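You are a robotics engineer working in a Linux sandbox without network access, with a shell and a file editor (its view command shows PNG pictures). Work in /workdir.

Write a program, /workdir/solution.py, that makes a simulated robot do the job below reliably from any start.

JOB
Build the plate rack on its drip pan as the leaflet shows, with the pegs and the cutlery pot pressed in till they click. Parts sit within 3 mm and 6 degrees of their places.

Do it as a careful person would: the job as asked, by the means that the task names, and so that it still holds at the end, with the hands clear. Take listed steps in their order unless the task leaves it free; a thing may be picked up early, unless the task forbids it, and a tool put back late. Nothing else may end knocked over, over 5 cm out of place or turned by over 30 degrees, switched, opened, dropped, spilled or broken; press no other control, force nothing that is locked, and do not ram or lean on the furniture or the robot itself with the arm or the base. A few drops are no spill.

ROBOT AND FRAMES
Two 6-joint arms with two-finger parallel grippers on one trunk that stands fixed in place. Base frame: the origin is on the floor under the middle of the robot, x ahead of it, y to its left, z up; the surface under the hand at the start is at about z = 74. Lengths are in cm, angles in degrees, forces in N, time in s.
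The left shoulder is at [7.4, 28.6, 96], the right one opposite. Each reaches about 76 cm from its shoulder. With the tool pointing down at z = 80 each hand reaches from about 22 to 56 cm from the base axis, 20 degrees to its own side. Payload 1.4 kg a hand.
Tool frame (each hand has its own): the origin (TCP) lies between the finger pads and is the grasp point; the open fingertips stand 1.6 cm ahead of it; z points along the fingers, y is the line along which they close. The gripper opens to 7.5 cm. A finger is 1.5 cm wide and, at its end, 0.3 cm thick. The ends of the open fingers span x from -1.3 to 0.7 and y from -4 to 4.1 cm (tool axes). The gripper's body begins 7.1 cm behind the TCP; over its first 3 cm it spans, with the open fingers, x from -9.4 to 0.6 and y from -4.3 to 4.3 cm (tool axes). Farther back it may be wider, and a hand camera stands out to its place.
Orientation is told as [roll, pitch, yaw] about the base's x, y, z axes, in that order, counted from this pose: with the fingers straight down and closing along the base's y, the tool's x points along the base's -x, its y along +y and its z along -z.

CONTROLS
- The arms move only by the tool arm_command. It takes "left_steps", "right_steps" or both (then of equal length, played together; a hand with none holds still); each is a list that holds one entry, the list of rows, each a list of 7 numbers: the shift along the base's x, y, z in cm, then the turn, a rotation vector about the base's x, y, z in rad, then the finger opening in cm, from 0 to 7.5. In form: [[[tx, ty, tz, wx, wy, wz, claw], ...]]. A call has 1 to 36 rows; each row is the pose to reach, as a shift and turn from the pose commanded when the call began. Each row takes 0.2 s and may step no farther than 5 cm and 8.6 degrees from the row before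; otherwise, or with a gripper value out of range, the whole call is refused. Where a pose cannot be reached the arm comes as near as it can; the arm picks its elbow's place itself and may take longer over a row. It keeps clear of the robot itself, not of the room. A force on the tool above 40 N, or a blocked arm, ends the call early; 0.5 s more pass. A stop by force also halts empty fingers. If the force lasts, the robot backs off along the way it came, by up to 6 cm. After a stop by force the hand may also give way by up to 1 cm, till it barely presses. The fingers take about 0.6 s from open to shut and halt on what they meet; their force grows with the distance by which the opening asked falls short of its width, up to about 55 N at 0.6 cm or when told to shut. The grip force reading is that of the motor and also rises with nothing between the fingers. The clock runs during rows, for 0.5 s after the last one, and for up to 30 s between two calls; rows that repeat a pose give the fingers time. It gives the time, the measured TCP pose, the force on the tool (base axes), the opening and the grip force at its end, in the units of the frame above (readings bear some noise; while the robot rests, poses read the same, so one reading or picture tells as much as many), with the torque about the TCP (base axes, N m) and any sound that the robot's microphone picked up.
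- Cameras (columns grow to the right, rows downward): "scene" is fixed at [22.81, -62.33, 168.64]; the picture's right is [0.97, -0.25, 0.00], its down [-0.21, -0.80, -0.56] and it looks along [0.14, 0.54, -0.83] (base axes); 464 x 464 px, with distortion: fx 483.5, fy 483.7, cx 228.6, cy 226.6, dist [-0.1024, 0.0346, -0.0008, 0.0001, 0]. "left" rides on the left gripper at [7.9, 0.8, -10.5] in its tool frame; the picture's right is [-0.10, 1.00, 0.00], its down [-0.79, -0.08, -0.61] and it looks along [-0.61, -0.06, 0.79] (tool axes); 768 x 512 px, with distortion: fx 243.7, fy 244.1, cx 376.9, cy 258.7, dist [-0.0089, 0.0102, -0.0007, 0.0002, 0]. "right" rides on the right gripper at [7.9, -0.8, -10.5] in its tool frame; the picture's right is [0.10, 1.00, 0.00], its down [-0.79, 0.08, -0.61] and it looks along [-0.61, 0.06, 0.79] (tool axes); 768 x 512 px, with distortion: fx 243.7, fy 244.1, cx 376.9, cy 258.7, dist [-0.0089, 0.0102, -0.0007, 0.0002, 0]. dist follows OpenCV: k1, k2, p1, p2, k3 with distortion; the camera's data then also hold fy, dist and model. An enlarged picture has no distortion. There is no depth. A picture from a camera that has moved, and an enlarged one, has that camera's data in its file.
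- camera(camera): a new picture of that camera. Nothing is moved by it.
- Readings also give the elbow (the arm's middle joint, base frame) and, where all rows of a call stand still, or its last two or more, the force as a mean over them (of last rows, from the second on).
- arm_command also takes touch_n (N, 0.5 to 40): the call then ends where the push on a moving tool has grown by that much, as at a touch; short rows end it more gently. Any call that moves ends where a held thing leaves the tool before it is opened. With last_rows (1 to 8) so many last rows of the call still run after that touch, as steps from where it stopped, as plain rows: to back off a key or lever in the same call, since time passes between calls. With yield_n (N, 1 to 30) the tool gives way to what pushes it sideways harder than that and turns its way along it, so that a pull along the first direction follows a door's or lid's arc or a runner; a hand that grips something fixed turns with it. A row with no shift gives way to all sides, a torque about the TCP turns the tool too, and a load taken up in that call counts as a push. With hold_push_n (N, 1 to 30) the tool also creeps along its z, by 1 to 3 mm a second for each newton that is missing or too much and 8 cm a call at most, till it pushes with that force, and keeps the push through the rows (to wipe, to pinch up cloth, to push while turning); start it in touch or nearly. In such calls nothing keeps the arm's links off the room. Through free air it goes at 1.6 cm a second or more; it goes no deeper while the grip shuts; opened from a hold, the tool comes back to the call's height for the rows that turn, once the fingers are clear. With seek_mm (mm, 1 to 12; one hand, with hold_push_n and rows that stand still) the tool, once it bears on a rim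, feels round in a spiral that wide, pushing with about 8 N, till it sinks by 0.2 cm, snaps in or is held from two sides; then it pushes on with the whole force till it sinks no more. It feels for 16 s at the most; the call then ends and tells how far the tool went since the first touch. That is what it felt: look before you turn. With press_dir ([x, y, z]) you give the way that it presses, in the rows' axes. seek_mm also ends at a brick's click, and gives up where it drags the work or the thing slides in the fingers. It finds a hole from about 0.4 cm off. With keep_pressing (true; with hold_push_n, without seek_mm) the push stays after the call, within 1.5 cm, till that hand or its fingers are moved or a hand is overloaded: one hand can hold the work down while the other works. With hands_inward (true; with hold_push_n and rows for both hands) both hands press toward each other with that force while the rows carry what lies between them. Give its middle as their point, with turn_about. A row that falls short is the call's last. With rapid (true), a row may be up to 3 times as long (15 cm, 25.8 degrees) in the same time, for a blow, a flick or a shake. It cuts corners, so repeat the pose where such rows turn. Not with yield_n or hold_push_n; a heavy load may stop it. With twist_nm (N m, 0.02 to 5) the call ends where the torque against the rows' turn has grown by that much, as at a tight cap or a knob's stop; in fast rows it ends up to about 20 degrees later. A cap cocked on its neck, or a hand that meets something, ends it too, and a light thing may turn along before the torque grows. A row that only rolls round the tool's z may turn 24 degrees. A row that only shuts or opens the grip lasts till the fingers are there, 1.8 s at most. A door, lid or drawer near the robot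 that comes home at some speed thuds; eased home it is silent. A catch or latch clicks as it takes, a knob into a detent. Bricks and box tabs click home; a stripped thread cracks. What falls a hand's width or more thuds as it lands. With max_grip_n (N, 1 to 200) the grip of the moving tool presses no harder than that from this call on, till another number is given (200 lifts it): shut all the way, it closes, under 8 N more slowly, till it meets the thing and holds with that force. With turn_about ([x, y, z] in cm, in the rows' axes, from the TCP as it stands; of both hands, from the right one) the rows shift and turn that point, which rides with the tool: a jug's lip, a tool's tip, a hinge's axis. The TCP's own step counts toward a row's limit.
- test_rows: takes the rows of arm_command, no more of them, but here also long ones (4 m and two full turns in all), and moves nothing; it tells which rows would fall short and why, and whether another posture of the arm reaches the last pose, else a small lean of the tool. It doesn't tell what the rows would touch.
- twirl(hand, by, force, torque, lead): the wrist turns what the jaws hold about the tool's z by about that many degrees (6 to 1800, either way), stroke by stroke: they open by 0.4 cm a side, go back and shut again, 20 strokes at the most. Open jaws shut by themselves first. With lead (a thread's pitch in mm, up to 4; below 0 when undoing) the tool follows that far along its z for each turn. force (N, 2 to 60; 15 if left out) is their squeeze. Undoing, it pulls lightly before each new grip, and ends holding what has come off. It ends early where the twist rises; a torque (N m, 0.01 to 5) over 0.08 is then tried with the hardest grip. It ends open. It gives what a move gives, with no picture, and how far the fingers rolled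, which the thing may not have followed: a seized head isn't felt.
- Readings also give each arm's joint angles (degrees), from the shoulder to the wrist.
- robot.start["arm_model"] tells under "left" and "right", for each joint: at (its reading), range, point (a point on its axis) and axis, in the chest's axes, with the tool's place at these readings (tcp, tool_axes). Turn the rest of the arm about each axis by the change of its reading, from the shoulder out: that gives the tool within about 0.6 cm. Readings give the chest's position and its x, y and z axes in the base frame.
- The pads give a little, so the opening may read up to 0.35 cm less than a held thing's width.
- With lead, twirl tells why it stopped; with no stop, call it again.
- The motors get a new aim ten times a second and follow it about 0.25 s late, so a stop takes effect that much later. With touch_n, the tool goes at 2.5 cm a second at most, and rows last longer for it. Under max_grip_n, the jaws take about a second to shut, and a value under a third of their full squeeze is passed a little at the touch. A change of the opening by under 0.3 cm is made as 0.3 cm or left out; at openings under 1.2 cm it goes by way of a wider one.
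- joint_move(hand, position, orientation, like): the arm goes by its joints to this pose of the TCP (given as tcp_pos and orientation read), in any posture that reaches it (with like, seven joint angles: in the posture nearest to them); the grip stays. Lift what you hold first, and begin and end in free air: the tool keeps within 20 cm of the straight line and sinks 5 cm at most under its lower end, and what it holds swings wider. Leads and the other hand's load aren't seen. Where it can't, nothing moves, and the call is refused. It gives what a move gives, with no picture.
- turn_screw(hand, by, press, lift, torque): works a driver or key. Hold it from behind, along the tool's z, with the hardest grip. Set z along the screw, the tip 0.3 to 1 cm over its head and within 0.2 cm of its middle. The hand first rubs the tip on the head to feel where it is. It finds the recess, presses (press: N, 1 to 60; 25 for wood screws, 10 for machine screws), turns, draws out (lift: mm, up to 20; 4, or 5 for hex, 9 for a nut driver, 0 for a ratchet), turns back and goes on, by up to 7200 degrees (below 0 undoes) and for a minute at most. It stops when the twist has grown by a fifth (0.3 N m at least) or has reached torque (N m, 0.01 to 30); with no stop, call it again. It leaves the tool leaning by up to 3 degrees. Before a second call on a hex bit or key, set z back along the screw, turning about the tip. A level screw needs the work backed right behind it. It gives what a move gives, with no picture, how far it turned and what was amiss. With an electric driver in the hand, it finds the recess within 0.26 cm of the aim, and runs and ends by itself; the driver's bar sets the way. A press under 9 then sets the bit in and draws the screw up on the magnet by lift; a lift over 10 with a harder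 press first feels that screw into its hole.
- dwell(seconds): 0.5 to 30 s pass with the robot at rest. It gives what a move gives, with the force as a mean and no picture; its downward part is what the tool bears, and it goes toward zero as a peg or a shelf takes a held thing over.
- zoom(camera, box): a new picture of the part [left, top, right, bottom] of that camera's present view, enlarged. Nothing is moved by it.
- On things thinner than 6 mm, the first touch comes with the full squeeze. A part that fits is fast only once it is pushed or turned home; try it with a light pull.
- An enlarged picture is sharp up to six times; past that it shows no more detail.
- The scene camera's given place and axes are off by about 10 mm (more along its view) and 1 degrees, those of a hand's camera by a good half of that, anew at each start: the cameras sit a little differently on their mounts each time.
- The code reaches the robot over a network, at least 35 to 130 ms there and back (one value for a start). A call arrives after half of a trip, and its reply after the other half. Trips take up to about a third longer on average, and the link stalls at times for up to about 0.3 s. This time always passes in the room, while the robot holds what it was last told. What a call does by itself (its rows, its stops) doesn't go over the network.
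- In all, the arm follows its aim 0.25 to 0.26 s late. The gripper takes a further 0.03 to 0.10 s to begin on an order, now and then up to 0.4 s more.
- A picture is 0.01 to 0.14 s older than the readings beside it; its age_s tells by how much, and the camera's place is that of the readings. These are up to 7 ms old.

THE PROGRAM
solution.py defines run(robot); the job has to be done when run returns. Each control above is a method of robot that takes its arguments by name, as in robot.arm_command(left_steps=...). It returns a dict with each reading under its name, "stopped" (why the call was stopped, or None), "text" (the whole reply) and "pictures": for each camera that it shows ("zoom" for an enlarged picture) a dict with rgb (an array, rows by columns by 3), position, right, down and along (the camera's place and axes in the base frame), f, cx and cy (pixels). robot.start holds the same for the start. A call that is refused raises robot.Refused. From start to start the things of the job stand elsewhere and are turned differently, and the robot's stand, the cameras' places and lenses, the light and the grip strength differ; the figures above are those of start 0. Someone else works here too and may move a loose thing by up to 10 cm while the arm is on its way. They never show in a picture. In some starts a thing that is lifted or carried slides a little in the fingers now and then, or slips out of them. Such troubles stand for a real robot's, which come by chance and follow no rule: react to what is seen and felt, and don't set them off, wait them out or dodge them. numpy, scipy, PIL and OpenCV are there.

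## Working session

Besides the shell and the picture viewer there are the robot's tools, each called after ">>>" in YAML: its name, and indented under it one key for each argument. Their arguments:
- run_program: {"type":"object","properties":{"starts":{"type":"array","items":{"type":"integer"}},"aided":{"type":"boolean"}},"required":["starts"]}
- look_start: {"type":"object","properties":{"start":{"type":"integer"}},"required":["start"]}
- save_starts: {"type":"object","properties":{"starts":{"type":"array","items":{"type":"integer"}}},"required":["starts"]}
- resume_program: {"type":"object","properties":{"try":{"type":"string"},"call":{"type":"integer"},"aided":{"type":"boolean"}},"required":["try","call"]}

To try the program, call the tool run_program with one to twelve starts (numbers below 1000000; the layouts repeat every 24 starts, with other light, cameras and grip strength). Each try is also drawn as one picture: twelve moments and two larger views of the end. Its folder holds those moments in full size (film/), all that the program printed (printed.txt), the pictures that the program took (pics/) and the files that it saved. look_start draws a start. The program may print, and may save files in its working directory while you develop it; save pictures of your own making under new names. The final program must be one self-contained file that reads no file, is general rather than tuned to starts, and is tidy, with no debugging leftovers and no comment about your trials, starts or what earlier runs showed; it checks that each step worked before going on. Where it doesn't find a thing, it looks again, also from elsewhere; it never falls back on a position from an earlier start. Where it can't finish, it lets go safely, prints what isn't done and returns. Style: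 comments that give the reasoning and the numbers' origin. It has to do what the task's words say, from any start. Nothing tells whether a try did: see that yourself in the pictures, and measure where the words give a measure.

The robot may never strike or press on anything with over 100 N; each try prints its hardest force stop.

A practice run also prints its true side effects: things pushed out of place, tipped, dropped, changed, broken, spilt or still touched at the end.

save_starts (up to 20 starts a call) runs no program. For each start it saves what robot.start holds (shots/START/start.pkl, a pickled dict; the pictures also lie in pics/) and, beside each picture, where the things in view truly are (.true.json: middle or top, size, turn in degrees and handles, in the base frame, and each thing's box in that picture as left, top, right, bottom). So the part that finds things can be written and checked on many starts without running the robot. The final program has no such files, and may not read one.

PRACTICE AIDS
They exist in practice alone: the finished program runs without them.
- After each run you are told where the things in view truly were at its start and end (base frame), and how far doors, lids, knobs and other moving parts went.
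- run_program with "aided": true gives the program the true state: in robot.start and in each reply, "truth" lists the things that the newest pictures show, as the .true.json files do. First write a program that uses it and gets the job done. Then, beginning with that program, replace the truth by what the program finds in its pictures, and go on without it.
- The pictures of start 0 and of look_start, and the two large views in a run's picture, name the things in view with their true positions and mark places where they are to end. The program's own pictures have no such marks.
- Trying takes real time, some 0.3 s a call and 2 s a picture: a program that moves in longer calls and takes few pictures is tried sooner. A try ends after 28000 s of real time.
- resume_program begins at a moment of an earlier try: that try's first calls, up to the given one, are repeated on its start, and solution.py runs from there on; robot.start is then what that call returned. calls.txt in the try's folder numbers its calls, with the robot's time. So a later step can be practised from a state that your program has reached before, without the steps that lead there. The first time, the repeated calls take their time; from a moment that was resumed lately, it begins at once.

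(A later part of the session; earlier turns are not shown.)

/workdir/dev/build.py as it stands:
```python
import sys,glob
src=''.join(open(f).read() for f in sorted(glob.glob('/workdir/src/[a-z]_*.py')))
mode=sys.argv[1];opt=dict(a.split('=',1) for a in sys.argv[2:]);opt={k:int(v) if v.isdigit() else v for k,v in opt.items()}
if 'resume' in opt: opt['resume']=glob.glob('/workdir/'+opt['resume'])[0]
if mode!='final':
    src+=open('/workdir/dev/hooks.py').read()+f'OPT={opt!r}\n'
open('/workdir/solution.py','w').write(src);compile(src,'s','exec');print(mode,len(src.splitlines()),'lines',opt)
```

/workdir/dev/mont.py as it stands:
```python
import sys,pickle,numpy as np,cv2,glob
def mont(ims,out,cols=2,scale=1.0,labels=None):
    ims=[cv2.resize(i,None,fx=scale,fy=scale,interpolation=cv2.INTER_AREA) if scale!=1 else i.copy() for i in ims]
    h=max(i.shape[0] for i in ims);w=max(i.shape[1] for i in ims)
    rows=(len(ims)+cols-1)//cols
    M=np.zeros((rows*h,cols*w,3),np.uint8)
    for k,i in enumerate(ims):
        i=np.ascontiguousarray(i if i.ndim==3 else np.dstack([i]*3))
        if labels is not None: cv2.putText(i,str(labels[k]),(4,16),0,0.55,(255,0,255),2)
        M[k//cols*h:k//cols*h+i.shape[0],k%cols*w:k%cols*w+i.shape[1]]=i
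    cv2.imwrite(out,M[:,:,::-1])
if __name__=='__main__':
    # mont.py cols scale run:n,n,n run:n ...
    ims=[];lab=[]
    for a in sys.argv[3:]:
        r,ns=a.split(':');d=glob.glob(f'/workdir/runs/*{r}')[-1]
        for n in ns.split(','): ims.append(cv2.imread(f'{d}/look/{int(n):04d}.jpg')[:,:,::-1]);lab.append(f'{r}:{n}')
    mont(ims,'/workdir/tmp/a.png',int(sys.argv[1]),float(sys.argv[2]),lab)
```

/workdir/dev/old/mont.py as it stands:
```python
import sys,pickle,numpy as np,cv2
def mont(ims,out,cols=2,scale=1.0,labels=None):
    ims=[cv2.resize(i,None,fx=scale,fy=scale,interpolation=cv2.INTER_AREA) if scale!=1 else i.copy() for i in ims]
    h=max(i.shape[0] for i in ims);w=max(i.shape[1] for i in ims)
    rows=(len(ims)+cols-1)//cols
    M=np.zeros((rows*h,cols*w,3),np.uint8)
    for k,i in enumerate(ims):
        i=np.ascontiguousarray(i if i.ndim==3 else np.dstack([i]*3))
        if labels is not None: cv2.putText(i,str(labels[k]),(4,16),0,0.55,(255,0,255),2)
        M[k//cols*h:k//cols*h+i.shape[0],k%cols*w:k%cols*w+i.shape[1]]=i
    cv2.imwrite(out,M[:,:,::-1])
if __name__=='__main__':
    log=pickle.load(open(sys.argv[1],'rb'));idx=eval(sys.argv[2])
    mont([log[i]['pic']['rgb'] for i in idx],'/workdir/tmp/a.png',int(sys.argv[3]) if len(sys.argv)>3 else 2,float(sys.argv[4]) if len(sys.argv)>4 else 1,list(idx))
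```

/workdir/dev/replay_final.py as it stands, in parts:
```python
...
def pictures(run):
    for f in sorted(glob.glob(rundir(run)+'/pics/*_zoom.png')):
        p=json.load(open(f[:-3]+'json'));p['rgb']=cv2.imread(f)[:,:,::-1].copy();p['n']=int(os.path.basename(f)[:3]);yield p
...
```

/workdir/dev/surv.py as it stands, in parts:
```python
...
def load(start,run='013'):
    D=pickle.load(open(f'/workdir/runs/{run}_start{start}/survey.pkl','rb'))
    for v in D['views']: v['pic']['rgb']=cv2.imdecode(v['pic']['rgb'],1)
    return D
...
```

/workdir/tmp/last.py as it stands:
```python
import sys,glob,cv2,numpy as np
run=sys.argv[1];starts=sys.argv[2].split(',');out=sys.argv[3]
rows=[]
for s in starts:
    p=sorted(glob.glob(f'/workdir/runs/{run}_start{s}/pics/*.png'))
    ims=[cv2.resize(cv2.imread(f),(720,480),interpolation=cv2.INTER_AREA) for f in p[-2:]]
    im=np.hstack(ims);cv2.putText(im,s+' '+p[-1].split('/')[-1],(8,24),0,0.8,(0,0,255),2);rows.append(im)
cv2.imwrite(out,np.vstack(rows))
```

```bash
top -b -n 1 | head -15; cat /workdir/tmp/regstock.txt | wc -l
```

```text
top - 06:36:39 up 19:46,  0 users,  load average: 3.58, 2.90, 1.85
Tasks: 86 total, 3 running, 83 sleep, 0 d-sleep, 0 stopped, 0 zombie
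%Cpu(s): 95.1 us,  4.9 sy,  0.0 ni,  0.0 id,  0.0 wa,  0.0 hi,  0.0 si,  0.0 st 
MiB Mem :   3984.7 total,   1937.0 free,    823.5 used,   1520.2 buff/cache     
MiB Swap:      0.0 total,      0.0 free,      0.0 used.   3161.2 avail Mem 

  PID USER      PR  NI    VIRT    RES    SHR S  %CPU  %MEM     TIME+ COMMAND
24067 agent     20   0  628216 249052  55472 R 104.1   6.1   0:49.43 python3.13
24055 agent     20   0  643672 264544  55508 R  99.1   6.5   1:15.25 python3.13
    1 root      10 -10   70064  16800   9976 S   0.0   0.4   8:53.38 process_a+
    2 root      20   0       0      0      0 S   0.0   0.0   0:00.02 kthreadd
    3 root      20   0       0      0      0 S   0.0   0.0   0:00.00 pool_work+
    4 root       0 -20       0      0      0 I   0.0   0.0   0:00.00 kworker/R+
    5 root       0 -20       0      0      0 I   0.0   0.0   0:00.00 kworker/R+
    6 root       0 -20       0      0      0 I   0.0   0.0   0:00.00 kworker/R+
8
```

```bash
cd /workdir && pkill xargs; python - <<'E'
import json,glob
near=[]
for s in range(100,136):
    T=[t for f in glob.glob(f'shots/{s}/pics/*.true.json') for t in json.load(open(f))['things']]
    m=min(t['centre'][0] for t in T)
    print(s,s%24,m,end=' | ')
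E
echo; awk '{d=$2-p; if(d>6) print $1, $2, $4, "gap", d; p=$2}' runs/029_start136/calls.txt | head -20; ls runs/029_start136/pics | grep png | sed 's/_zoom.png//' | tr '\n' ' ' | cut -c1-900
```

```text
100 4 33.9 | 101 5 19.0 | 102 6 46.0 | 103 7 42.5 | 104 8 45.4 | 105 9 38.9 | 106 10 37.2 | 107 11 41.0 | 108 12 36.6 | 109 13 44.8 | 110 14 35.0 | 111 15 33.8 | 112 16 42.0 | 113 17 23.4 | 114 18 35.5 | 115 19 31.0 | 116 20 36.0 | 117 21 41.2 | 118 22 28.5 | 119 23 39.1 | 120 0 31.0 | 121 1 36.7 | 122 2 30.8 | 123 3 39.2 | 124 4 33.9 | 125 5 19.0 | 126 6 46.0 | 127 7 42.5 | 128 8 45.4 | 129 9 38.9 | 130 10 37.2 | 131 11 41.0 | 132 12 36.6 | 133 13 44.8 | 134 14 35.0 | 135 15 33.8 | 
41 81.9 arm_command gap 32.8
188 258.3 arm_command gap 11.3
299 405.4 arm_command gap 11
348 483.4 arm_command gap 6.3
386 528.6 arm_command gap 9
426 580.2 arm_command gap 8
467 634.4 arm_command gap 7.3
505 682.9 arm_command gap 6.8
750 995.4 arm_command gap 6.4
779 1027.3 arm_command gap 7.6
788 1045.3 arm_command gap 6.2
790 1052.0 arm_command gap 6.5
000_left.png 000_right.png 000_scene.png 002 004 007 009 012 014 016 019 021 023 026 028 030 033 035 037 040 042 044 047 050 052 058 062 074 076 081 083 086 088 090 092 096 098 100 102 105 108 110 112 115 117 120 122 125 127 129 131 133 136 138 140 142 144 146 149 151 153 155 160 164 168 172 175 177 180 182 184 186 188 191 193 196 198 201 203 205 207 209 212 214 218 220 223 225 228 230 232 234 236 238 245 249 251 253 259 261 263 265 267 269 277 281 283 285 290 292 294 296 304 308 310 313 317 320 322 329 333 337 339 343 345 346 350 352 354 356 358 360 362 364 367 369 371 373 375 377 379 381 384 386 388 390 392 393 395 396 398 399 401 402 404 405 408 409 413 414 416 417 419 420 429 431 435 437 439 441 442 444 445 447 448 450 451 456 457 459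 460 462 463 470 472 477 479 481 483 484 486 487 489 490 492 493 498 499 501 502 505 506 513 515 519 521 524 526 527 529 530 532 533 538 539 541 542 544
```

```bash
export OMP_NUM_THREADS=1 OPENBLAS_NUM_THREADS=1; cd /workdir/dev; while pgrep -f regstock.py >/dev/null -x; do sleep 3; done; (echo 028_start125 026_start101 029_start137 027_start113 027_start115 027_start118 027_start120 028_start124 028_start135 028_start134 029_start136 028_start132 | tr ' ' '\n' | xargs -P 2 -n 1 python regstock.py > ../tmp/regstock2.txt 2>&1 &) ; cat > pm.py <<'E'
import sys,cv2
from mont import mont
run=sys.argv[1];ns=sys.argv[4].split(',')
mont([cv2.resize(cv2.imread(f'/workdir/runs/{run}/pics/{int(n):03d}_zoom.png'),(768,512))[:,:,::-1] for n in ns],'/workdir/tmp/a.png',int(sys.argv[2]),float(sys.argv[3]),ns)
E
python pm.py 029_start136 4 .48 317,320,322,329,333,337,339,343,345,346,350,352,354,356,358,360,362,364,367,369
```

```text
(no output)
```

View /workdir/tmp/a.png

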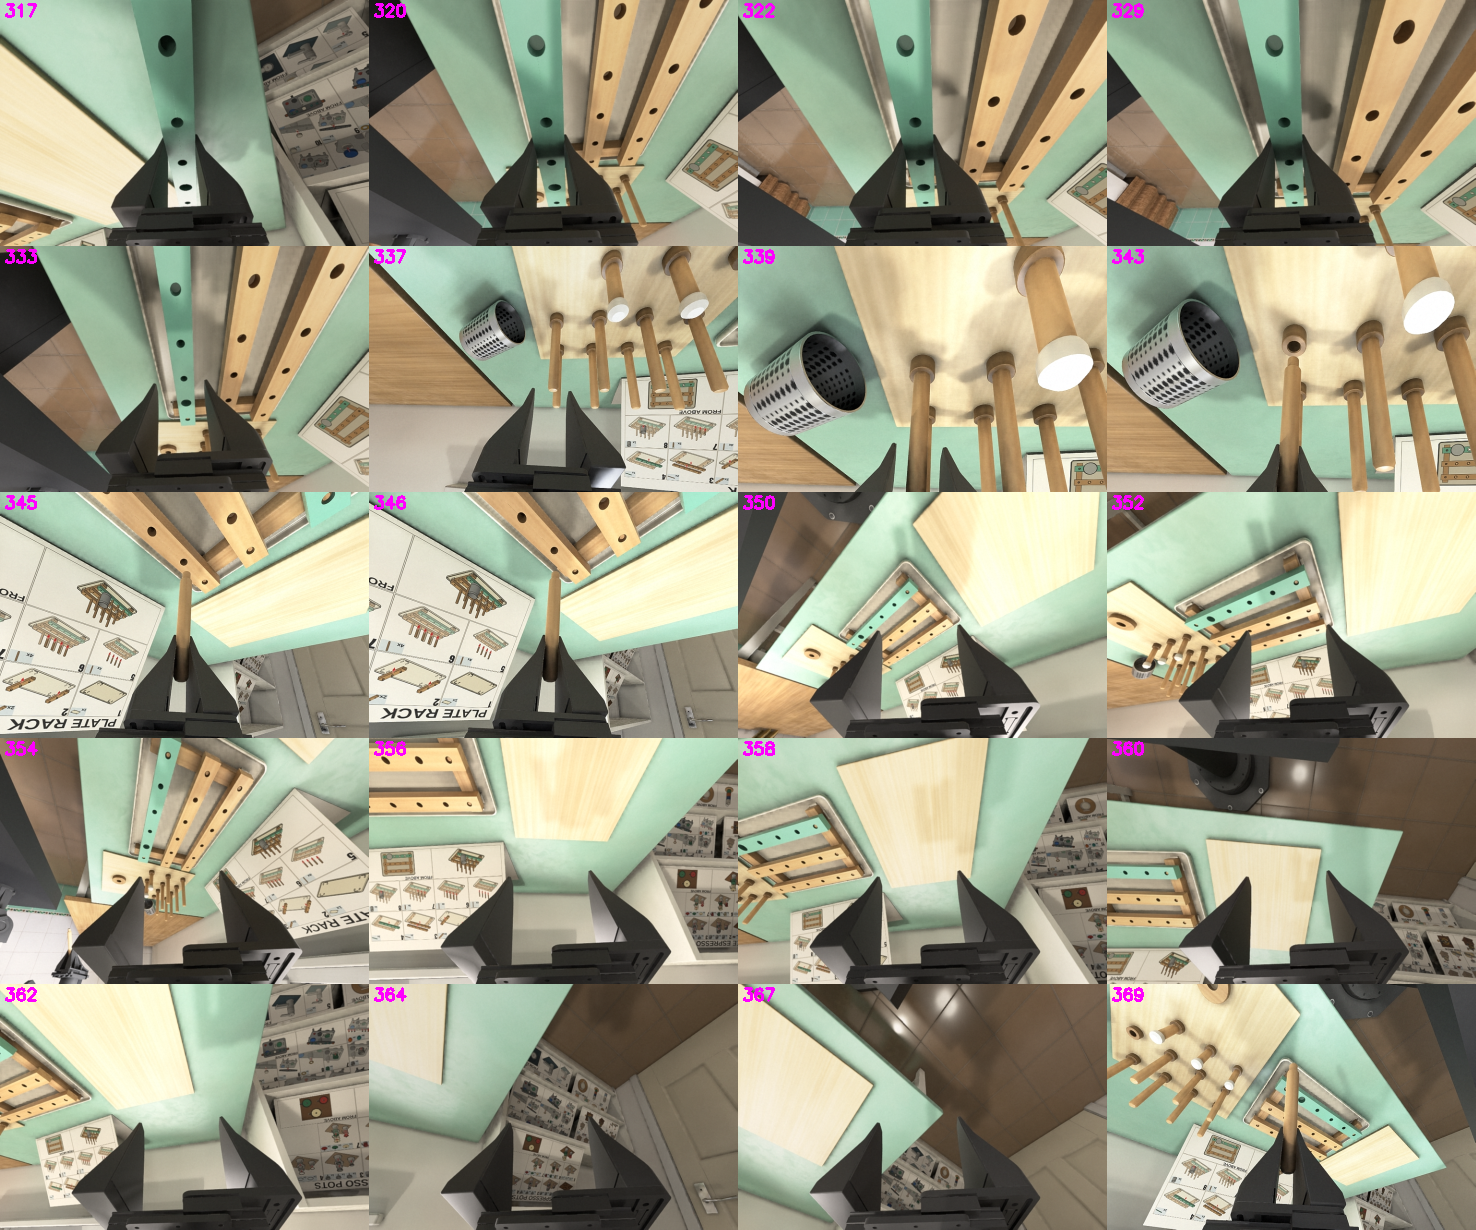

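```bash
for i in $(seq 56); do [ $(wc -l < /workdir/tmp/regstock2.txt) -ge 12 ] && break; sleep 10; done; tail -n +9 /workdir/tmp/regstock.txt; cat /workdir/tmp/regstock2.txt
```

```text
029_start139 20 pa:0.8/0 st:(36,-20,74) gr:0.6/-0 pl:0.7/-0 pl:0.7/0 fo:0.7/0 fo:0.7/0 po:(25,-7,78)
029_start138 20 pa:0.2/-0 st:(45,-15,74) gr:0.4/1 pl:0.3/1 pl:0.3/1 fo:0.2/-0 fo:0.1/0 po:(41,-14,78)
028_start125 20 pa:0.6/0 st:(34,-25,74) gr:1.0/1 pl:0.9/0 pl:0.9/0 fo:0.6/1 fo:0.8/0 po:(23,-32,78)
026_start101 20 pa:0.5/-0 st:(34,-26,74) gr:0.6/0 pl:0.6/0 pl:0.6/0 fo:0.5/0 fo:0.6/0 po:(23,-32,78)
027_start113 20 pa:0.4/1 st:(42,-26,74) gr:0.2/1 pl:0.2/0 pl:0.2/0 fo:0.5/1 fo:0.3/0 po:(48,-46,77)
029_start137 20 pa:0.9/1 st:(42,-26,74) gr:0.7/1 pl:0.6/0 pl:0.7/0 fo:0.8/1 fo:0.7/0 po:(49,-45,77)
027_start115 20 pa:0.9/0 st:(36,-20,74) gr:1.0/-0 pl:1.0/-0 pl:1.0/-0 fo:0.9/-0 fo:1.0/-0 po:(25,-8,78)
027_start118 20 pa:0.2/-1 st:(35,-31,74) gr:0.3/-0 pl:0.3/-0 pl:0.3/-0 fo:0.2/0 fo:0.2/-0 po:(29,-37,78)
```

```bash
for i in $(seq 40); do [ $(wc -l < /workdir/tmp/regstock2.txt) -ge 12 ] && break; sleep 8; done; tail -n +7 /workdir/tmp/regstock2.txt; cd /workdir; awk 'length>130' src/*.py; python dev/build.py final; diff solution.py tmp/solution_029.py; pgrep -fa regstock; df -h /workdir | tail -1
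```

```text
027_start120 20 pa:0.9/0 st:(36,-31,74) gr:0.7/0 pl:0.8/0 pl:0.8/0 fo:0.8/0 fo:0.8/0 po:(61,-32,77)
028_start124 20 pa:0.1/-0 st:(41,-17,74) gr:0.2/-0 pl:0.3/-0 pl:0.2/-1 fo:0.3/-1 fo:0.2/-0 po:(27,17,77)
028_start135 20 pa:0.6/1 st:(41,-31,74) gr:0.9/0 pl:0.7/1 pl:0.7/1 fo:0.7/-0 fo:0.7/1 po:(37,-16,77)
028_start134 20 pa:1.2/0 st:(40,-31,74) gr:1.2/0 pl:1.2/-0 pl:1.2/-0 fo:1.2/-0 fo:1.2/-0 po:(58,-44,77)
final 2415 lines {}
1430,1431d1429
<         # The chest is not fitted, so it shows off its place by the arms' errors, and its edge would pass for a bar's.
<         margin = 1.8 if shape is CHEST else 0.15
1433c1431
<             points = np.minimum(apply(frame, middle + corners * (half + margin)), [np.inf, np.inf, view.eye[2, 3] - 8])
---
>             points = np.minimum(apply(frame, middle + corners * (half + 0.15)), [np.inf, np.inf, view.eye[2, 3] - 8])
24323 xargs -P 2 -n 1 python regstock.py
/dev/vda        252G   46G   36G  57% /
```

```bash
pkill xargs; pkill -f regstock.py; sleep 1; cp /workdir/solution.py /workdir/tmp/solution_030.py; echo ok
```

```text
ok
```

>>> run_program:
  starts: [148,149,150,151,152,153,154,155,161,163,166,168]
  aided: false

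```text
start 148: the program ran to its end; ended at 893 s after 678 calls; force stops 0; side effects: none; picture: runs/034_start148/film.png
truly, at the start (base frame, cm): drip pan middle [44.7, 15.5, 74.7], turned -85.0 degrees; rack foot middle [34.0, 36.3, 76.6], turned -89.0 degrees; rack foot middle [33.9, 41.5, 76.6], turned -89.0 degrees; plain rail middle [37.9, 46.9, 75.7], turned 1.0 degrees; plain rail middle [47.8, 70.3, 74.9], turned -2.0 degrees; green rail middle [41.2, 56.9, 75.7], turned 22.0 degrees; long peg middle [53.0, -7.4, 80.7], turned -85.0 degrees; long peg middle [53.5, -13.4, 80.7], turned -85.0 degrees; long peg middle [54.0, -19.4, 80.7], turned -85.0 degrees; long peg middle [54.5, -25.3, 80.7], turned -85.0 degrees; long peg middle [46.8, -7.9, 80.7], turned -85.0 degrees; long peg middle [47.3, -13.9, 80.7], turned -85.0 degrees; long peg middle [47.8, -19.9, 80.7], turned -85.0 degrees; long peg middle [48.3, -25.8, 80.7], turned -85.0 degrees; short peg middle [40.5, -8.4, 78.7], turned -85.0 degrees; short peg middle [41.0, -14.4, 78.7], turned -85.0 degrees
truly, at the end (base frame, cm): drip pan middle [44.7, 15.5, 74.7], turned -85.0 degrees; rack foot middle [43.8, 27.5, 76.2], turned -85.0 degrees; rack foot middle [45.8, 3.5, 76.2], turned -85.0 degrees; plain rail middle [51.5, 16.1, 77.5], turned -85.0 degrees; plain rail middle [44.8, 15.5, 77.5], turned -85.0 degrees; green rail middle [38.1, 14.9, 77.5], turned -85.0 degrees; long peg middle [51.3, 18.6, 83.0], turned -55.0 degrees; long peg middle [44.1, 22.9, 83.1], turned -49.0 degrees; long peg middle [44.6, 18.0, 83.0], turned -46.0 degrees; long peg middle [52.2, 8.6, 83.0], turned -45.0 degrees; long peg middle [50.9, 23.6, 83.0], turned -45.0 degrees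; long peg middle [51.7, 13.6, 83.1], turned -46.0 degrees; long peg middle [45.4, 8.0, 83.0], turned -55.0 degrees; long peg middle [45.0, 13.0, 83.0], turned -46.0 degrees; short peg middle [37.4, 22.4, 81.0], turned -47.0 degrees; short peg middle [37.8, 17.4, 81.0], turned -57.0 degrees
right foot: the left arm stopped: stopped in row 4 (left hand): the held thing left the tool; the commanded pose is now the measured one
right foot: the left hand has met something
The rack is built.

start 149: the program ran to its end; ended at 1064 s after 767 calls; force stops 0; side effects: none; picture: runs/034_start149/film.png
truly, at the start (base frame, cm): drip pan middle [36.5, 6.0, 74.7], turned -90.0 degrees; rack foot middle [19.0, 9.9, 75.8], turned 162.0 degrees; rack foot middle [29.1, 32.3, 76.6], turned -91.0 degrees; plain rail middle [33.2, 37.6, 75.7], turned -1.0 degrees; plain rail middle [33.3, 43.2, 75.7], turned -1.0 degrees; green rail middle [33.4, 48.8, 75.7], turned -1.0 degrees; long peg middle [47.3, -16.4, 80.7], turned -90.0 degrees; long peg middle [47.3, -22.4, 80.7], turned -90.0 degrees; long peg middle [47.3, -28.4, 80.7], turned -90.0 degrees; long peg middle [47.4, -34.4, 80.7], turned -90.0 degrees; long peg middle [41.1, -16.4, 80.7], turned -90.0 degrees; long peg middle [41.1, -22.4, 80.7], turned -90.0 degrees; long peg middle [41.1, -28.4, 80.7], turned -90.0 degrees; long peg middle [41.2, -34.4, 80.7], turned -90.0 degrees; short peg middle [34.8, -16.5, 78.7], turned -90.0 degrees; short peg middle [34.8, -22.5, 78.7], turned -90.0 degrees
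truly, at the end (base frame, cm): drip pan middle [36.5, 6.0, 74.7], turned -90.0 degrees; rack foot middle [36.5, -6.0, 76.2], turned 90.0 degrees; rack foot middle [36.6, 18.0, 76.2], turned -90.0 degrees; plain rail middle [36.6, 6.0, 77.5], turned -90.0 degrees; plain rail middle [43.4, 6.0, 77.5], turned -90.0 degrees; green rail middle [29.8, 6.0, 77.5], turned -90.0 degrees; long peg middle [36.5, -1.5, 83.0], turned -71.0 degrees; long peg middle [36.5, 3.5, 83.0], turned -71.0 degrees; long peg middle [43.4, 8.5, 83.0], turned -51.0 degrees; long peg middle [36.6, 13.5, 83.0], turned -30.0 degrees; long peg middle [43.4, 13.5, 83.0], turned -61.0 degrees; long peg middle [43.3, -1.5, 83.1], turned -71.0 degrees; long peg middle [43.4, 3.5, 83.0], turned -60.0 degrees; long peg middle [36.6, 8.5, 83.0], turned -50.0 degrees; short peg middle [29.8, 13.5, 81.0], turned -47.0 degrees; short peg middle [29.8, 8.5, 81.0], turned -41.0 degrees
left foot: the left arm stopped: stopped in row 4 (left hand): the held thing left the tool; the commanded pose is now the measured one
back rail: the left arm stopped: stopped in row 4 (left hand): the held thing left the tool; the commanded pose is now the measured one
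pot in hole 4 of the front rail: the right arm stopped: stopped in row 9 (right hand): the held thing left the tool; the commanded pose is now the measured one
Fitted, but not seen to be home: long peg in hole 3 of the back rail

start 150: the program ran to its end; ended at 916 s after 654 calls; force stops 0; side effects: none; picture: runs/034_start150/film.png
truly, at the start (base frame, cm): drip pan middle [49.1, 6.5, 74.7], turned -98.0 degrees; rack foot middle [46.0, 27.2, 76.6], turned -90.0 degrees; rack foot middle [46.0, 32.4, 76.6], turned -90.0 degrees; plain rail middle [50.0, 37.8, 75.7], turned 0.0 degrees; plain rail middle [50.0, 43.4, 75.7], turned 0.0 degrees; green rail middle [49.7, 54.5, 74.9], turned 179.0 degrees; long peg middle [63.7, -16.9, 80.7], turned -88.0 degrees; long peg middle [63.9, -22.9, 80.7], turned -88.0 degrees; long peg middle [64.1, -28.9, 80.7], turned -88.0 degrees; long peg middle [64.3, -34.9, 80.7], turned -88.0 degrees; long peg middle [57.5, -17.1, 80.7], turned -88.0 degrees; long peg middle [57.7, -23.1, 80.7], turned -88.0 degrees; long peg middle [57.9, -29.1, 80.7], turned -88.0 degrees; long peg middle [58.1, -35.1, 80.7], turned -88.0 degrees; short peg middle [51.2, -17.3, 78.7], turned -88.0 degrees; short peg middle [51.4, -23.3, 78.7], turned -88.0 degrees
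truly, at the end (base frame, cm): drip pan middle [49.1, 6.5, 74.7], turned -98.0 degrees; rack foot middle [51.0, 18.4, 76.2], turned -98.0 degrees; rack foot middle [47.5, -5.3, 76.2], turned -98.0 degrees; plain rail middle [56.0, 5.6, 77.5], turned -98.0 degrees; plain rail middle [49.2, 6.5, 77.5], turned -98.0 degrees; green rail middle [42.5, 7.5, 77.5], turned -98.0 degrees; long peg middle [48.1, -0.9, 83.0], turned -69.0 degrees; long peg middle [49.6, 9.0, 83.0], turned -58.0 degrees; long peg middle [50.3, 13.9, 83.0], turned -49.0 degrees; long peg middle [48.9, 4.1, 83.0], turned -38.0 degrees; long peg middle [56.4, 8.1, 83.0], turned -59.0 degrees; long peg middle [55.7, 3.1, 83.0], turned -69.0 degrees; long peg middle [57.1, 13.0, 83.0], turned -48.0 degrees; long peg middle [54.9, -1.8, 83.0], turned -48.0 degrees; short peg middle [42.1, 5.0, 81.0], turned -57.0 degrees; short peg middle [42.9, 10.0, 81.0], turned -49.0 degrees
The rack is built.

start 151: the program ran to its end; ended at 898 s after 721 calls; force stops 0; side effects: none; picture: runs/034_start151/film.png
truly, at the start (base frame, cm): drip pan middle [49.8, 4.6, 74.7], turned -7.0 degrees; rack foot middle [42.5, 22.8, 76.2], turned -85.0 degrees; rack foot middle [47.2, 56.4, 75.8], turned 70.0 degrees; plain rail middle [55.7, 36.4, 75.7], turned 174.0 degrees; plain rail middle [50.0, 43.4, 75.7], turned 0.0 degrees; green rail middle [50.0, 49.0, 75.7], turned 0.0 degrees; long peg middle [64.0, -18.6, 80.7], turned -91.0 degrees; long peg middle [64.0, -24.6, 80.7], turned -91.0 degrees; long peg middle [63.9, -30.6, 80.7], turned -91.0 degrees; long peg middle [63.8, -36.6, 80.7], turned -91.0 degrees; long peg middle [57.8, -18.6, 80.7], turned -91.0 degrees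; long peg middle [57.8, -24.6, 80.7], turned -91.0 degrees; long peg middle [57.7, -30.6, 80.7], turned -91.0 degrees; long peg middle [57.6, -36.6, 80.7], turned -91.0 degrees; short peg middle [51.5, -18.5, 78.7], turned -91.0 degrees; short peg middle [51.5, -24.5, 78.7], turned -91.0 degrees
truly, at the end (base frame, cm): drip pan middle [49.8, 4.6, 74.7], turned -7.0 degrees; rack foot middle [61.7, 3.0, 76.2], turned -7.0 degrees; rack foot middle [37.9, 6.1, 76.2], turned -7.0 degrees; plain rail middle [49.8, 4.5, 77.5], turned 173.0 degrees; plain rail middle [50.7, 11.3, 77.5], turned -7.0 degrees; green rail middle [49.1, -2.2, 77.5], turned -7.0 degrees; long peg middle [42.4, 5.5, 83.0], turned -58.0 degrees; long peg middle [52.3, 4.2, 83.0], turned -68.0 degrees; long peg middle [57.3, 3.6, 83.1], turned -57.0 degrees; long peg middle [47.3, 4.8, 83.0], turned -36.0 degrees; long peg middle [53.2, 11.0, 83.0], turned -58.0 degrees; long peg middle [48.2, 11.7, 83.0], turned -57.0 degrees; long peg middle [58.1, 10.4, 83.0], turned -57.0 degrees; long peg middle [43.2, 12.3, 83.0], turned -27.0 degrees; short peg middle [41.6, -1.3, 81.0], turned -77.0 degrees; short peg middle [46.6, -1.9, 81.0], turned -67.0 degrees
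The rack is built.

start 152: the program ran to its end; ended at 936 s after 718 calls; force stops 0; side effects: none; picture: runs/034_start152/film.png
truly, at the start (base frame, cm): drip pan middle [50.5, 11.5, 74.7], turned -90.0 degrees; rack foot middle [45.4, 32.3, 76.6], turned -90.0 degrees; rack foot middle [45.4, 37.5, 76.6], turned -90.0 degrees; plain rail middle [49.4, 42.9, 75.7], turned 0.0 degrees; plain rail middle [49.4, 48.5, 75.7], turned 0.0 degrees; green rail middle [49.4, 54.1, 75.7], turned 0.0 degrees; long peg middle [63.4, -12.2, 80.7], turned -91.0 degrees; long peg middle [63.4, -18.2, 80.7], turned -91.0 degrees; long peg middle [63.3, -24.2, 80.7], turned -91.0 degrees; long peg middle [63.2, -30.2, 80.7], turned -91.0 degrees; long peg middle [57.2, -12.1, 80.7], turned -91.0 degrees; long peg middle [57.2, -18.1, 80.7], turned -91.0 degrees; long peg middle [57.1, -24.1, 80.7], turned -91.0 degrees; long peg middle [57.0, -30.1, 80.7], turned -91.0 degrees; short peg middle [50.9, -12.0, 78.7], turned -91.0 degrees; short peg middle [50.9, -18.0, 78.7], turned -91.0 degrees
truly, at the end (base frame, cm): drip pan middle [50.5, 11.5, 74.7], turned -90.0 degrees; rack foot middle [50.5, 23.4, 76.2], turned -90.0 degrees; rack foot middle [50.4, -0.6, 76.2], turned -90.0 degrees; plain rail middle [57.2, 11.4, 77.5], turned -90.0 degrees; plain rail middle [50.4, 11.4, 77.5], turned -90.0 degrees; green rail middle [43.7, 11.5, 77.5], turned -90.0 degrees; long peg middle [50.4, 3.9, 83.0], turned -67.0 degrees; long peg middle [50.4, 8.9, 83.0], turned -60.0 degrees; long peg middle [50.4, 13.9, 83.1], turned -62.0 degrees; long peg middle [57.2, 13.9, 83.0], turned -51.0 degrees; long peg middle [57.2, 18.9, 83.1], turned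 -56.0 degrees; long peg middle [57.2, 3.9, 83.0], turned -71.0 degrees; long peg middle [50.4, 18.9, 83.1], turned -53.0 degrees; long peg middle [57.2, 8.9, 83.1], turned -51.0 degrees; short peg middle [43.7, 18.9, 81.0], turned -56.0 degrees; short peg middle [43.7, 8.9, 81.0], turned -58.0 degrees
back rail: the plain rail did not show where expected
The rack is built.

start 153: the program ran to its end; ended at 970 s after 757 calls; force stops 0; side effects: none; picture: runs/034_start153/film.png
truly, at the start (base frame, cm): drip pan middle [42.7, 13.4, 74.7], turned -12.0 degrees; rack foot middle [38.9, 42.1, 76.6], turned -95.0 degrees; rack foot middle [50.9, 33.0, 75.8], turned -96.0 degrees; plain rail middle [43.9, 52.2, 75.7], turned -5.0 degrees; plain rail middle [44.4, 57.8, 75.7], turned -5.0 degrees; green rail middle [50.6, 66.3, 75.4], turned 0.0 degrees; long peg middle [58.5, -9.0, 80.7], turned -92.0 degrees; long peg middle [58.3, -15.0, 80.7], turned -92.0 degrees; long peg middle [58.1, -21.0, 80.7], turned -92.0 degrees; long peg middle [57.8, -27.0, 80.7], turned -92.0 degrees; long peg middle [52.3, -8.8, 80.7], turned -92.0 degrees; long peg middle [52.1, -14.8, 80.7], turned -92.0 degrees; long peg middle [51.9, -20.8, 80.7], turned -92.0 degrees; long peg middle [51.6, -26.8, 80.7], turned -92.0 degrees; short peg middle [46.0, -8.6, 78.7], turned -92.0 degrees; short peg middle [45.8, -14.6, 78.7], turned -92.0 degrees
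truly, at the end (base frame, cm): drip pan middle [42.7, 13.4, 74.7], turned -12.0 degrees; rack foot middle [31.0, 16.0, 76.2], turned 168.0 degrees; rack foot middle [54.4, 10.8, 76.2], turned 168.0 degrees; plain rail middle [44.1, 20.1, 77.5], turned -12.0 degrees; plain rail middle [42.7, 13.3, 77.5], turned -12.0 degrees; green rail middle [41.3, 6.7, 77.5], turned -12.0 degrees; long peg middle [35.4, 15.0, 83.0], turned -52.0 degrees; long peg middle [36.8, 21.6, 83.1], turned -50.0 degrees; long peg middle [46.6, 19.5, 83.0], turned -54.0 degrees; long peg middle [50.0, 11.7, 83.0], turned -43.0 degrees; long peg middle [51.4, 18.4, 83.1], turned -59.0 degrees; long peg middle [41.7, 20.6, 83.1], turned -50.0 degrees; long peg middle [45.1, 12.8, 83.0], turned -53.0 degrees; long peg middle [40.3, 13.9, 83.0], turned -53.0 degrees; short peg middle [43.8, 6.2, 81.0], turned -73.0 degrees; short peg middle [38.9, 7.2, 81.0], turned -60.0 degrees
long peg in hole 4 of the middle rail: the long peg did not show where expected
The rack is built.

start 154: the program ran to its end; ended at 932 s after 684 calls; force stops 0; side effects: none; picture: runs/034_start154/film.png
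truly, at the start (base frame, cm): drip pan middle [41.3, -4.3, 74.7], turned -93.0 degrees; rack foot middle [37.4, 17.7, 76.6], turned -87.0 degrees; rack foot middle [37.2, 22.9, 76.6], turned -87.0 degrees; plain rail middle [41.0, 28.5, 75.7], turned 3.0 degrees; plain rail middle [40.7, 34.1, 75.7], turned 3.0 degrees; green rail middle [43.6, 47.3, 75.4], turned -26.0 degrees; long peg middle [53.7, -28.8, 80.7], turned -91.0 degrees; long peg middle [53.6, -34.8, 80.7], turned -91.0 degrees; long peg middle [53.5, -40.8, 80.7], turned -91.0 degrees; long peg middle [53.4, -46.8, 80.7], turned -91.0 degrees; long peg middle [47.5, -28.8, 80.7], turned -91.0 degrees; long peg middle [47.4, -34.8, 80.7], turned -91.0 degrees; long peg middle [47.3, -40.7, 80.7], turned -91.0 degrees; long peg middle [47.2, -46.7, 80.7], turned -91.0 degrees; short peg middle [41.2, -28.7, 78.7], turned -91.0 degrees; short peg middle [41.1, -34.7, 78.7], turned -91.0 degrees
truly, at the end (base frame, cm): drip pan middle [41.2, -4.3, 74.7], turned -93.0 degrees; rack foot middle [40.5, -16.4, 76.2], turned -93.0 degrees; rack foot middle [41.8, 7.6, 76.2], turned -93.0 degrees; plain rail middle [41.1, -4.4, 77.5], turned -93.0 degrees; plain rail middle [47.9, -4.8, 77.5], turned -93.0 degrees; green rail middle [34.3, -4.0, 77.5], turned -93.0 degrees; long peg middle [41.5, 3.1, 83.0], turned -43.0 degrees; long peg middle [40.7, -11.9, 83.0], turned -52.0 degrees; long peg middle [41.2, -1.9, 83.0], turned -52.0 degrees; long peg middle [40.9, -6.9, 83.1], turned -44.0 degrees; long peg middle [48.3, 2.7, 83.0], turned -53.0 degrees; long peg middle [48.1, -2.3, 83.0], turned -52.0 degrees; long peg middle [47.5, -12.3, 83.0], turned -52.0 degrees; long peg middle [47.8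, -7.3, 83.0], turned -44.0 degrees; short peg middle [34.1, -6.5, 81.0], turned -43.0 degrees; short peg middle [34.7, 3.5, 81.0], turned -21.0 degrees
The rack is built.

start 155: the program ran to its end; ended at 897 s after 649 calls; force stops 0; side effects: none; picture: runs/034_start155/film.png
truly, at the start (base frame, cm): drip pan middle [48.7, 10.0, 74.7], turned -90.0 degrees; rack foot middle [41.0, 32.2, 76.6], turned -90.0 degrees; rack foot middle [58.5, 63.0, 75.8], turned -95.0 degrees; plain rail middle [49.1, 38.1, 75.7], turned 3.0 degrees; plain rail middle [56.5, 46.7, 75.7], turned -168.0 degrees; green rail middle [45.0, 54.0, 75.7], turned 0.0 degrees; long peg middle [57.5, -12.0, 80.7], turned -90.0 degrees; long peg middle [57.5, -18.0, 80.7], turned -90.0 degrees; long peg middle [57.5, -24.0, 80.7], turned -90.0 degrees; long peg middle [57.5, -30.0, 80.7], turned -90.0 degrees; long peg middle [51.3, -12.0, 80.7], turned -90.0 degrees; long peg middle [51.3, -18.0, 80.7], turned -90.0 degrees; long peg middle [51.3, -24.0, 80.7], turned -90.0 degrees; long peg middle [51.3, -30.0, 80.7], turned -90.0 degrees; short peg middle [45.0, -12.0, 78.7], turned -90.0 degrees; short peg middle [45.0, -18.0, 78.7], turned -90.0 degrees
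truly, at the end (base frame, cm): drip pan middle [48.7, 10.0, 74.7], turned -90.0 degrees; rack foot middle [48.7, 21.9, 76.2], turned -89.0 degrees; rack foot middle [48.7, -2.1, 76.2], turned -89.0 degrees; plain rail middle [55.4, 9.9, 77.5], turned -90.0 degrees; plain rail middle [48.7, 9.9, 77.5], turned 90.0 degrees; green rail middle [41.9, 9.9, 77.5], turned -90.0 degrees; long peg middle [48.6, 12.4, 83.0], turned -68.0 degrees; long peg middle [55.4, 12.4, 83.0], turned -63.0 degrees; long peg middle [48.6, 17.4, 83.1], turned -50.0 degrees; long peg middle [55.5, 7.4, 83.0], turned -50.0 degrees; long peg middle [55.4, 17.4, 83.0], turned -68.0 degrees; long peg middle [48.7, 7.4, 83.0], turned -60.0 degrees; long peg middle [48.7, 2.4, 83.0], turned -70.0 degrees; long peg middle [55.5, 2.4, 83.0], turned -60.0 degrees; short peg middle [41.9, 17.4, 81.0], turned -61.0 degrees; short peg middle [41.9, 7.3, 81.0], turned -58.0 degrees
The rack is built.

start 161: the program ran to its end; ended at 954 s after 662 calls; force stops 0; side effects: none; picture: runs/034_start161/film.png
truly, at the start (base frame, cm): drip pan middle [41.7, 6.1, 74.7], turned -93.0 degrees; rack foot middle [23.4, 0.4, 75.8], turned 173.0 degrees; rack foot middle [33.8, 32.2, 76.6], turned -89.0 degrees; plain rail middle [40.4, 37.2, 75.7], turned 3.0 degrees; plain rail middle [37.7, 43.3, 75.7], turned 1.0 degrees; green rail middle [35.7, 55.1, 75.3], turned 16.0 degrees; long peg middle [54.2, -17.9, 80.7], turned -92.0 degrees; long peg middle [54.0, -23.9, 80.7], turned -92.0 degrees; long peg middle [53.8, -29.9, 80.7], turned -92.0 degrees; long peg middle [53.6, -35.9, 80.7], turned -92.0 degrees; long peg middle [48.0, -17.7, 80.7], turned -92.0 degrees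; long peg middle [47.8, -23.7, 80.7], turned -92.0 degrees; long peg middle [47.6, -29.7, 80.7], turned -92.0 degrees; long peg middle [47.4, -35.6, 80.7], turned -92.0 degrees; short peg middle [41.7, -17.4, 78.7], turned -92.0 degrees; short peg middle [41.5, -23.4, 78.7], turned -92.0 degrees
truly, at the end (base frame, cm): drip pan middle [41.8, 6.1, 74.7], turned -93.0 degrees; rack foot middle [41.3, -5.8, 76.2], turned 87.0 degrees; rack foot middle [42.4, 18.2, 76.2], turned -93.0 degrees; plain rail middle [48.7, 5.9, 77.5], turned -93.0 degrees; plain rail middle [41.9, 6.2, 77.5], turned -93.0 degrees; green rail middle [35.1, 6.5, 77.5], turned -93.0 degrees; long peg middle [41.5, -1.3, 83.0], turned -73.0 degrees; long peg middle [42.3, 13.7, 83.0], turned -54.0 degrees; long peg middle [49.0, 13.4, 83.0], turned -43.0 degrees; long peg middle [41.8, 3.7, 83.0], turned -42.0 degrees; long peg middle [42.0, 8.7, 83.0], turned -62.0 degrees; long peg middle [48.6, 3.4, 83.0], turned -63.0 degrees; long peg middle [48.8, 8.4, 83.0], turned -52.0 degrees; long peg middle [48.3, -1.6, 83.0], turned -52.0 degrees; short peg middle [35.5, 14.0, 81.0], turned -52.0 degrees; short peg middle [35.0, 4.0, 81.0], turned -52.0 degrees
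back rail: the plain rail did not show where expected
The rack is built.

start 163: the program ran to its end; ended at 805 s after 603 calls; force stops 0; side effects: none; picture: runs/034_start163/film.png
truly, at the start (base frame, cm): drip pan middle [34.6, 12.4, 74.7], turned -91.0 degrees; rack foot middle [31.0, 32.2, 76.6], turned -90.0 degrees; rack foot middle [31.0, 37.4, 76.6], turned -90.0 degrees; plain rail middle [35.0, 42.8, 75.7], turned 0.0 degrees; plain rail middle [35.0, 48.4, 75.7], turned 0.0 degrees; green rail middle [42.6, 63.5, 74.9], turned 24.0 degrees; long peg middle [47.4, -10.8, 80.7], turned -88.0 degrees; long peg middle [47.5, -16.8, 80.7], turned -88.0 degrees; long peg middle [47.7, -22.8, 80.7], turned -88.0 degrees; long peg middle [47.9, -28.7, 80.7], turned -88.0 degrees; long peg middle [41.2, -10.9, 80.7], turned -88.0 degrees; long peg middle [41.3, -16.9, 80.7], turned -88.0 degrees; long peg middle [41.5, -22.9, 80.7], turned -88.0 degrees; long peg middle [41.7, -28.9, 80.7], turned -88.0 degrees; short peg middle [34.9, -11.1, 78.7], turned -88.0 degrees; short peg middle [35.0, -17.1, 78.7], turned -88.0 degrees
truly, at the end (base frame, cm): drip pan middle [34.7, 12.4, 74.7], turned -91.0 degrees; rack foot middle [34.9, 24.4, 76.2], turned -90.0 degrees; rack foot middle [34.6, 0.4, 76.2], turned -90.0 degrees; plain rail middle [41.6, 12.4, 77.5], turned -91.0 degrees; plain rail middle [34.7, 12.4, 77.5], turned -91.0 degrees; green rail middle [28.0, 12.5, 77.5], turned -91.0 degrees; long peg middle [34.8, 19.9, 83.0], turned -50.0 degrees; long peg middle [34.6, 4.9, 83.0], turned -80.0 degrees; long peg middle [34.7, 9.8, 83.1], turned -40.0 degrees; long peg middle [41.6, 14.9, 83.0], turned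 -41.0 degrees; long peg middle [41.6, 19.9, 83.0], turned -51.0 degrees; long peg middle [34.7, 14.9, 83.0], turned -50.0 degrees; long peg middle [41.5, 4.9, 83.0], turned -61.0 degrees; long peg middle [41.5, 9.9, 83.0], turned -40.0 degrees; short peg middle [28.1, 20.0, 81.0], turned -51.0 degrees; short peg middle [28.0, 10.0, 81.0], turned -50.0 degrees
The rack is built.

start 166: the program ran to its end; ended at 861 s after 680 calls; force stops 0; side effects: none; picture: runs/034_start166/film.png
truly, at the start (base frame, cm): drip pan middle [34.2, -1.6, 74.7], turned -176.0 degrees; rack foot middle [28.5, 18.3, 76.3], turned 57.0 degrees; rack foot middle [29.0, 29.6, 76.6], turned -95.0 degrees; plain rail middle [33.4, 34.7, 75.7], turned -5.0 degrees; plain rail middle [33.9, 40.2, 75.7], turned -5.0 degrees; green rail middle [28.7, 49.9, 75.5], turned -23.0 degrees; long peg middle [47.5, -22.0, 80.7], turned -90.0 degrees; long peg middle [47.5, -28.0, 80.7], turned -90.0 degrees; long peg middle [47.5, -34.0, 80.7], turned -90.0 degrees; long peg middle [47.5, -40.0, 80.7], turned -90.0 degrees; long peg middle [41.3, -22.0, 80.7], turned -90.0 degrees; long peg middle [41.3, -28.0, 80.7], turned -90.0 degrees; long peg middle [41.3, -34.0, 80.7], turned -90.0 degrees; long peg middle [41.3, -40.0, 80.7], turned -90.0 degrees; short peg middle [35.0, -22.0, 78.7], turned -90.0 degrees; short peg middle [35.0, -28.0, 78.7], turned -90.0 degrees
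truly, at the end (base frame, cm): drip pan middle [34.2, -1.6, 74.7], turned -176.0 degrees; rack foot middle [46.2, -0.8, 76.2], turned 4.0 degrees; rack foot middle [22.3, -2.5, 76.2], turned -176.0 degrees; plain rail middle [33.7, 5.2, 77.5], turned 4.0 degrees; plain rail middle [34.3, -1.6, 77.5], turned 4.0 degrees; green rail middle [34.7, -8.4, 77.5], turned 4.0 degrees; long peg middle [26.3, 4.7, 83.0], turned -37.0 degrees; long peg middle [36.8, -1.5, 83.1], turned -26.0 degrees; long peg middle [31.8, -1.8, 83.0], turned -13.0 degrees; long peg middle [26.8, -2.2, 83.0], turned -12.0 degrees; long peg middle [41.2, 5.7, 83.1], turned -58.0 degrees; long peg middle [36.2, 5.4, 83.0], turned -26.0 degrees; long peg middle [31.3, 5.0, 83.0], turned -15.0 degrees; long peg middle [41.7, -1.1, 83.1], turned -35.0 degrees; short peg middle [32.2, -8.6, 81.0], turned -70.0 degrees; short peg middle [27.2, -8.9, 81.0], turned -65.0 degrees
The rack is built.

start 168: the program ran to its end; ended at 994 s after 718 calls; force stops 0; side effects: none; picture: runs/034_start168/film.png
truly, at the start (base frame, cm): drip pan middle [32.4, 5.2, 74.7], turned 178.0 degrees; rack foot middle [31.0, 22.2, 76.6], turned -90.0 degrees; rack foot middle [31.0, 27.4, 76.6], turned -90.0 degrees; plain rail middle [35.0, 32.8, 75.7], turned 0.0 degrees; plain rail middle [35.0, 38.4, 75.7], turned 0.0 degrees; green rail middle [36.8, 51.5, 75.4], turned -152.0 degrees; long peg middle [47.5, -22.0, 80.7], turned -90.0 degrees; long peg middle [47.5, -28.0, 80.7], turned -90.0 degrees; long peg middle [47.5, -34.0, 80.7], turned -90.0 degrees; long peg middle [47.5, -40.0, 80.7], turned -90.0 degrees; long peg middle [41.3, -22.0, 80.7], turned -90.0 degrees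; long peg middle [41.3, -28.0, 80.7], turned -90.0 degrees; long peg middle [41.3, -34.0, 80.7], turned -90.0 degrees; long peg middle [41.3, -40.0, 80.7], turned -90.0 degrees; short peg middle [35.0, -22.0, 78.7], turned -90.0 degrees; short peg middle [35.0, -28.0, 78.7], turned -90.0 degrees
truly, at the end (base frame, cm): drip pan middle [32.4, 5.2, 74.7], turned 178.0 degrees; rack foot middle [44.5, 4.8, 76.2], turned 178.0 degrees; rack foot middle [20.5, 5.5, 76.2], turned -1.0 degrees; plain rail middle [32.7, 12.0, 77.5], turned -2.0 degrees; plain rail middle [32.5, 5.1, 77.5], turned -1.0 degrees; green rail middle [32.3, -1.6, 77.5], turned -2.0 degrees; long peg middle [35.0, 5.1, 83.0], turned -42.0 degrees; long peg middle [35.2, 11.9, 83.0], turned -31.0 degrees; long peg middle [30.0, 5.2, 83.0], turned -21.0 degrees; long peg middle [25.0, 5.3, 83.0], turned -21.0 degrees; long peg middle [40.2, 11.7, 83.0], turned -52.0 degrees; long peg middle [30.2, 12.0, 83.0], turned -32.0 degrees; long peg middle [25.2, 12.2, 83.0], turned -9.0 degrees; long peg middle [40.0, 5.0, 83.0], turned -31.0 degrees; short peg middle [24.8, -1.4, 81.0], turned -62.0 degrees; short peg middle [29.8, -1.5, 81.0], turned -52.0 degrees
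left foot: the right arm stopped: stopped in row 6 (right hand): the held thing left the tool; the commanded pose is now the measured one
long peg in hole 4 of the middle rail: the left arm fell short
The rack is built.
```

```bash
cd /workdir; python tmp/last.py 034 148,149,150 tmp/l1.png; python tmp/last.py 034 151,152,153 tmp/l2.png; python tmp/last.py 034 154,155,161 tmp/l3.png; python tmp/last.py 034 163,166,168 tmp/l4.png; cmp solution.py runs/034_start149/solution.py && echo same
```

```text
same
```

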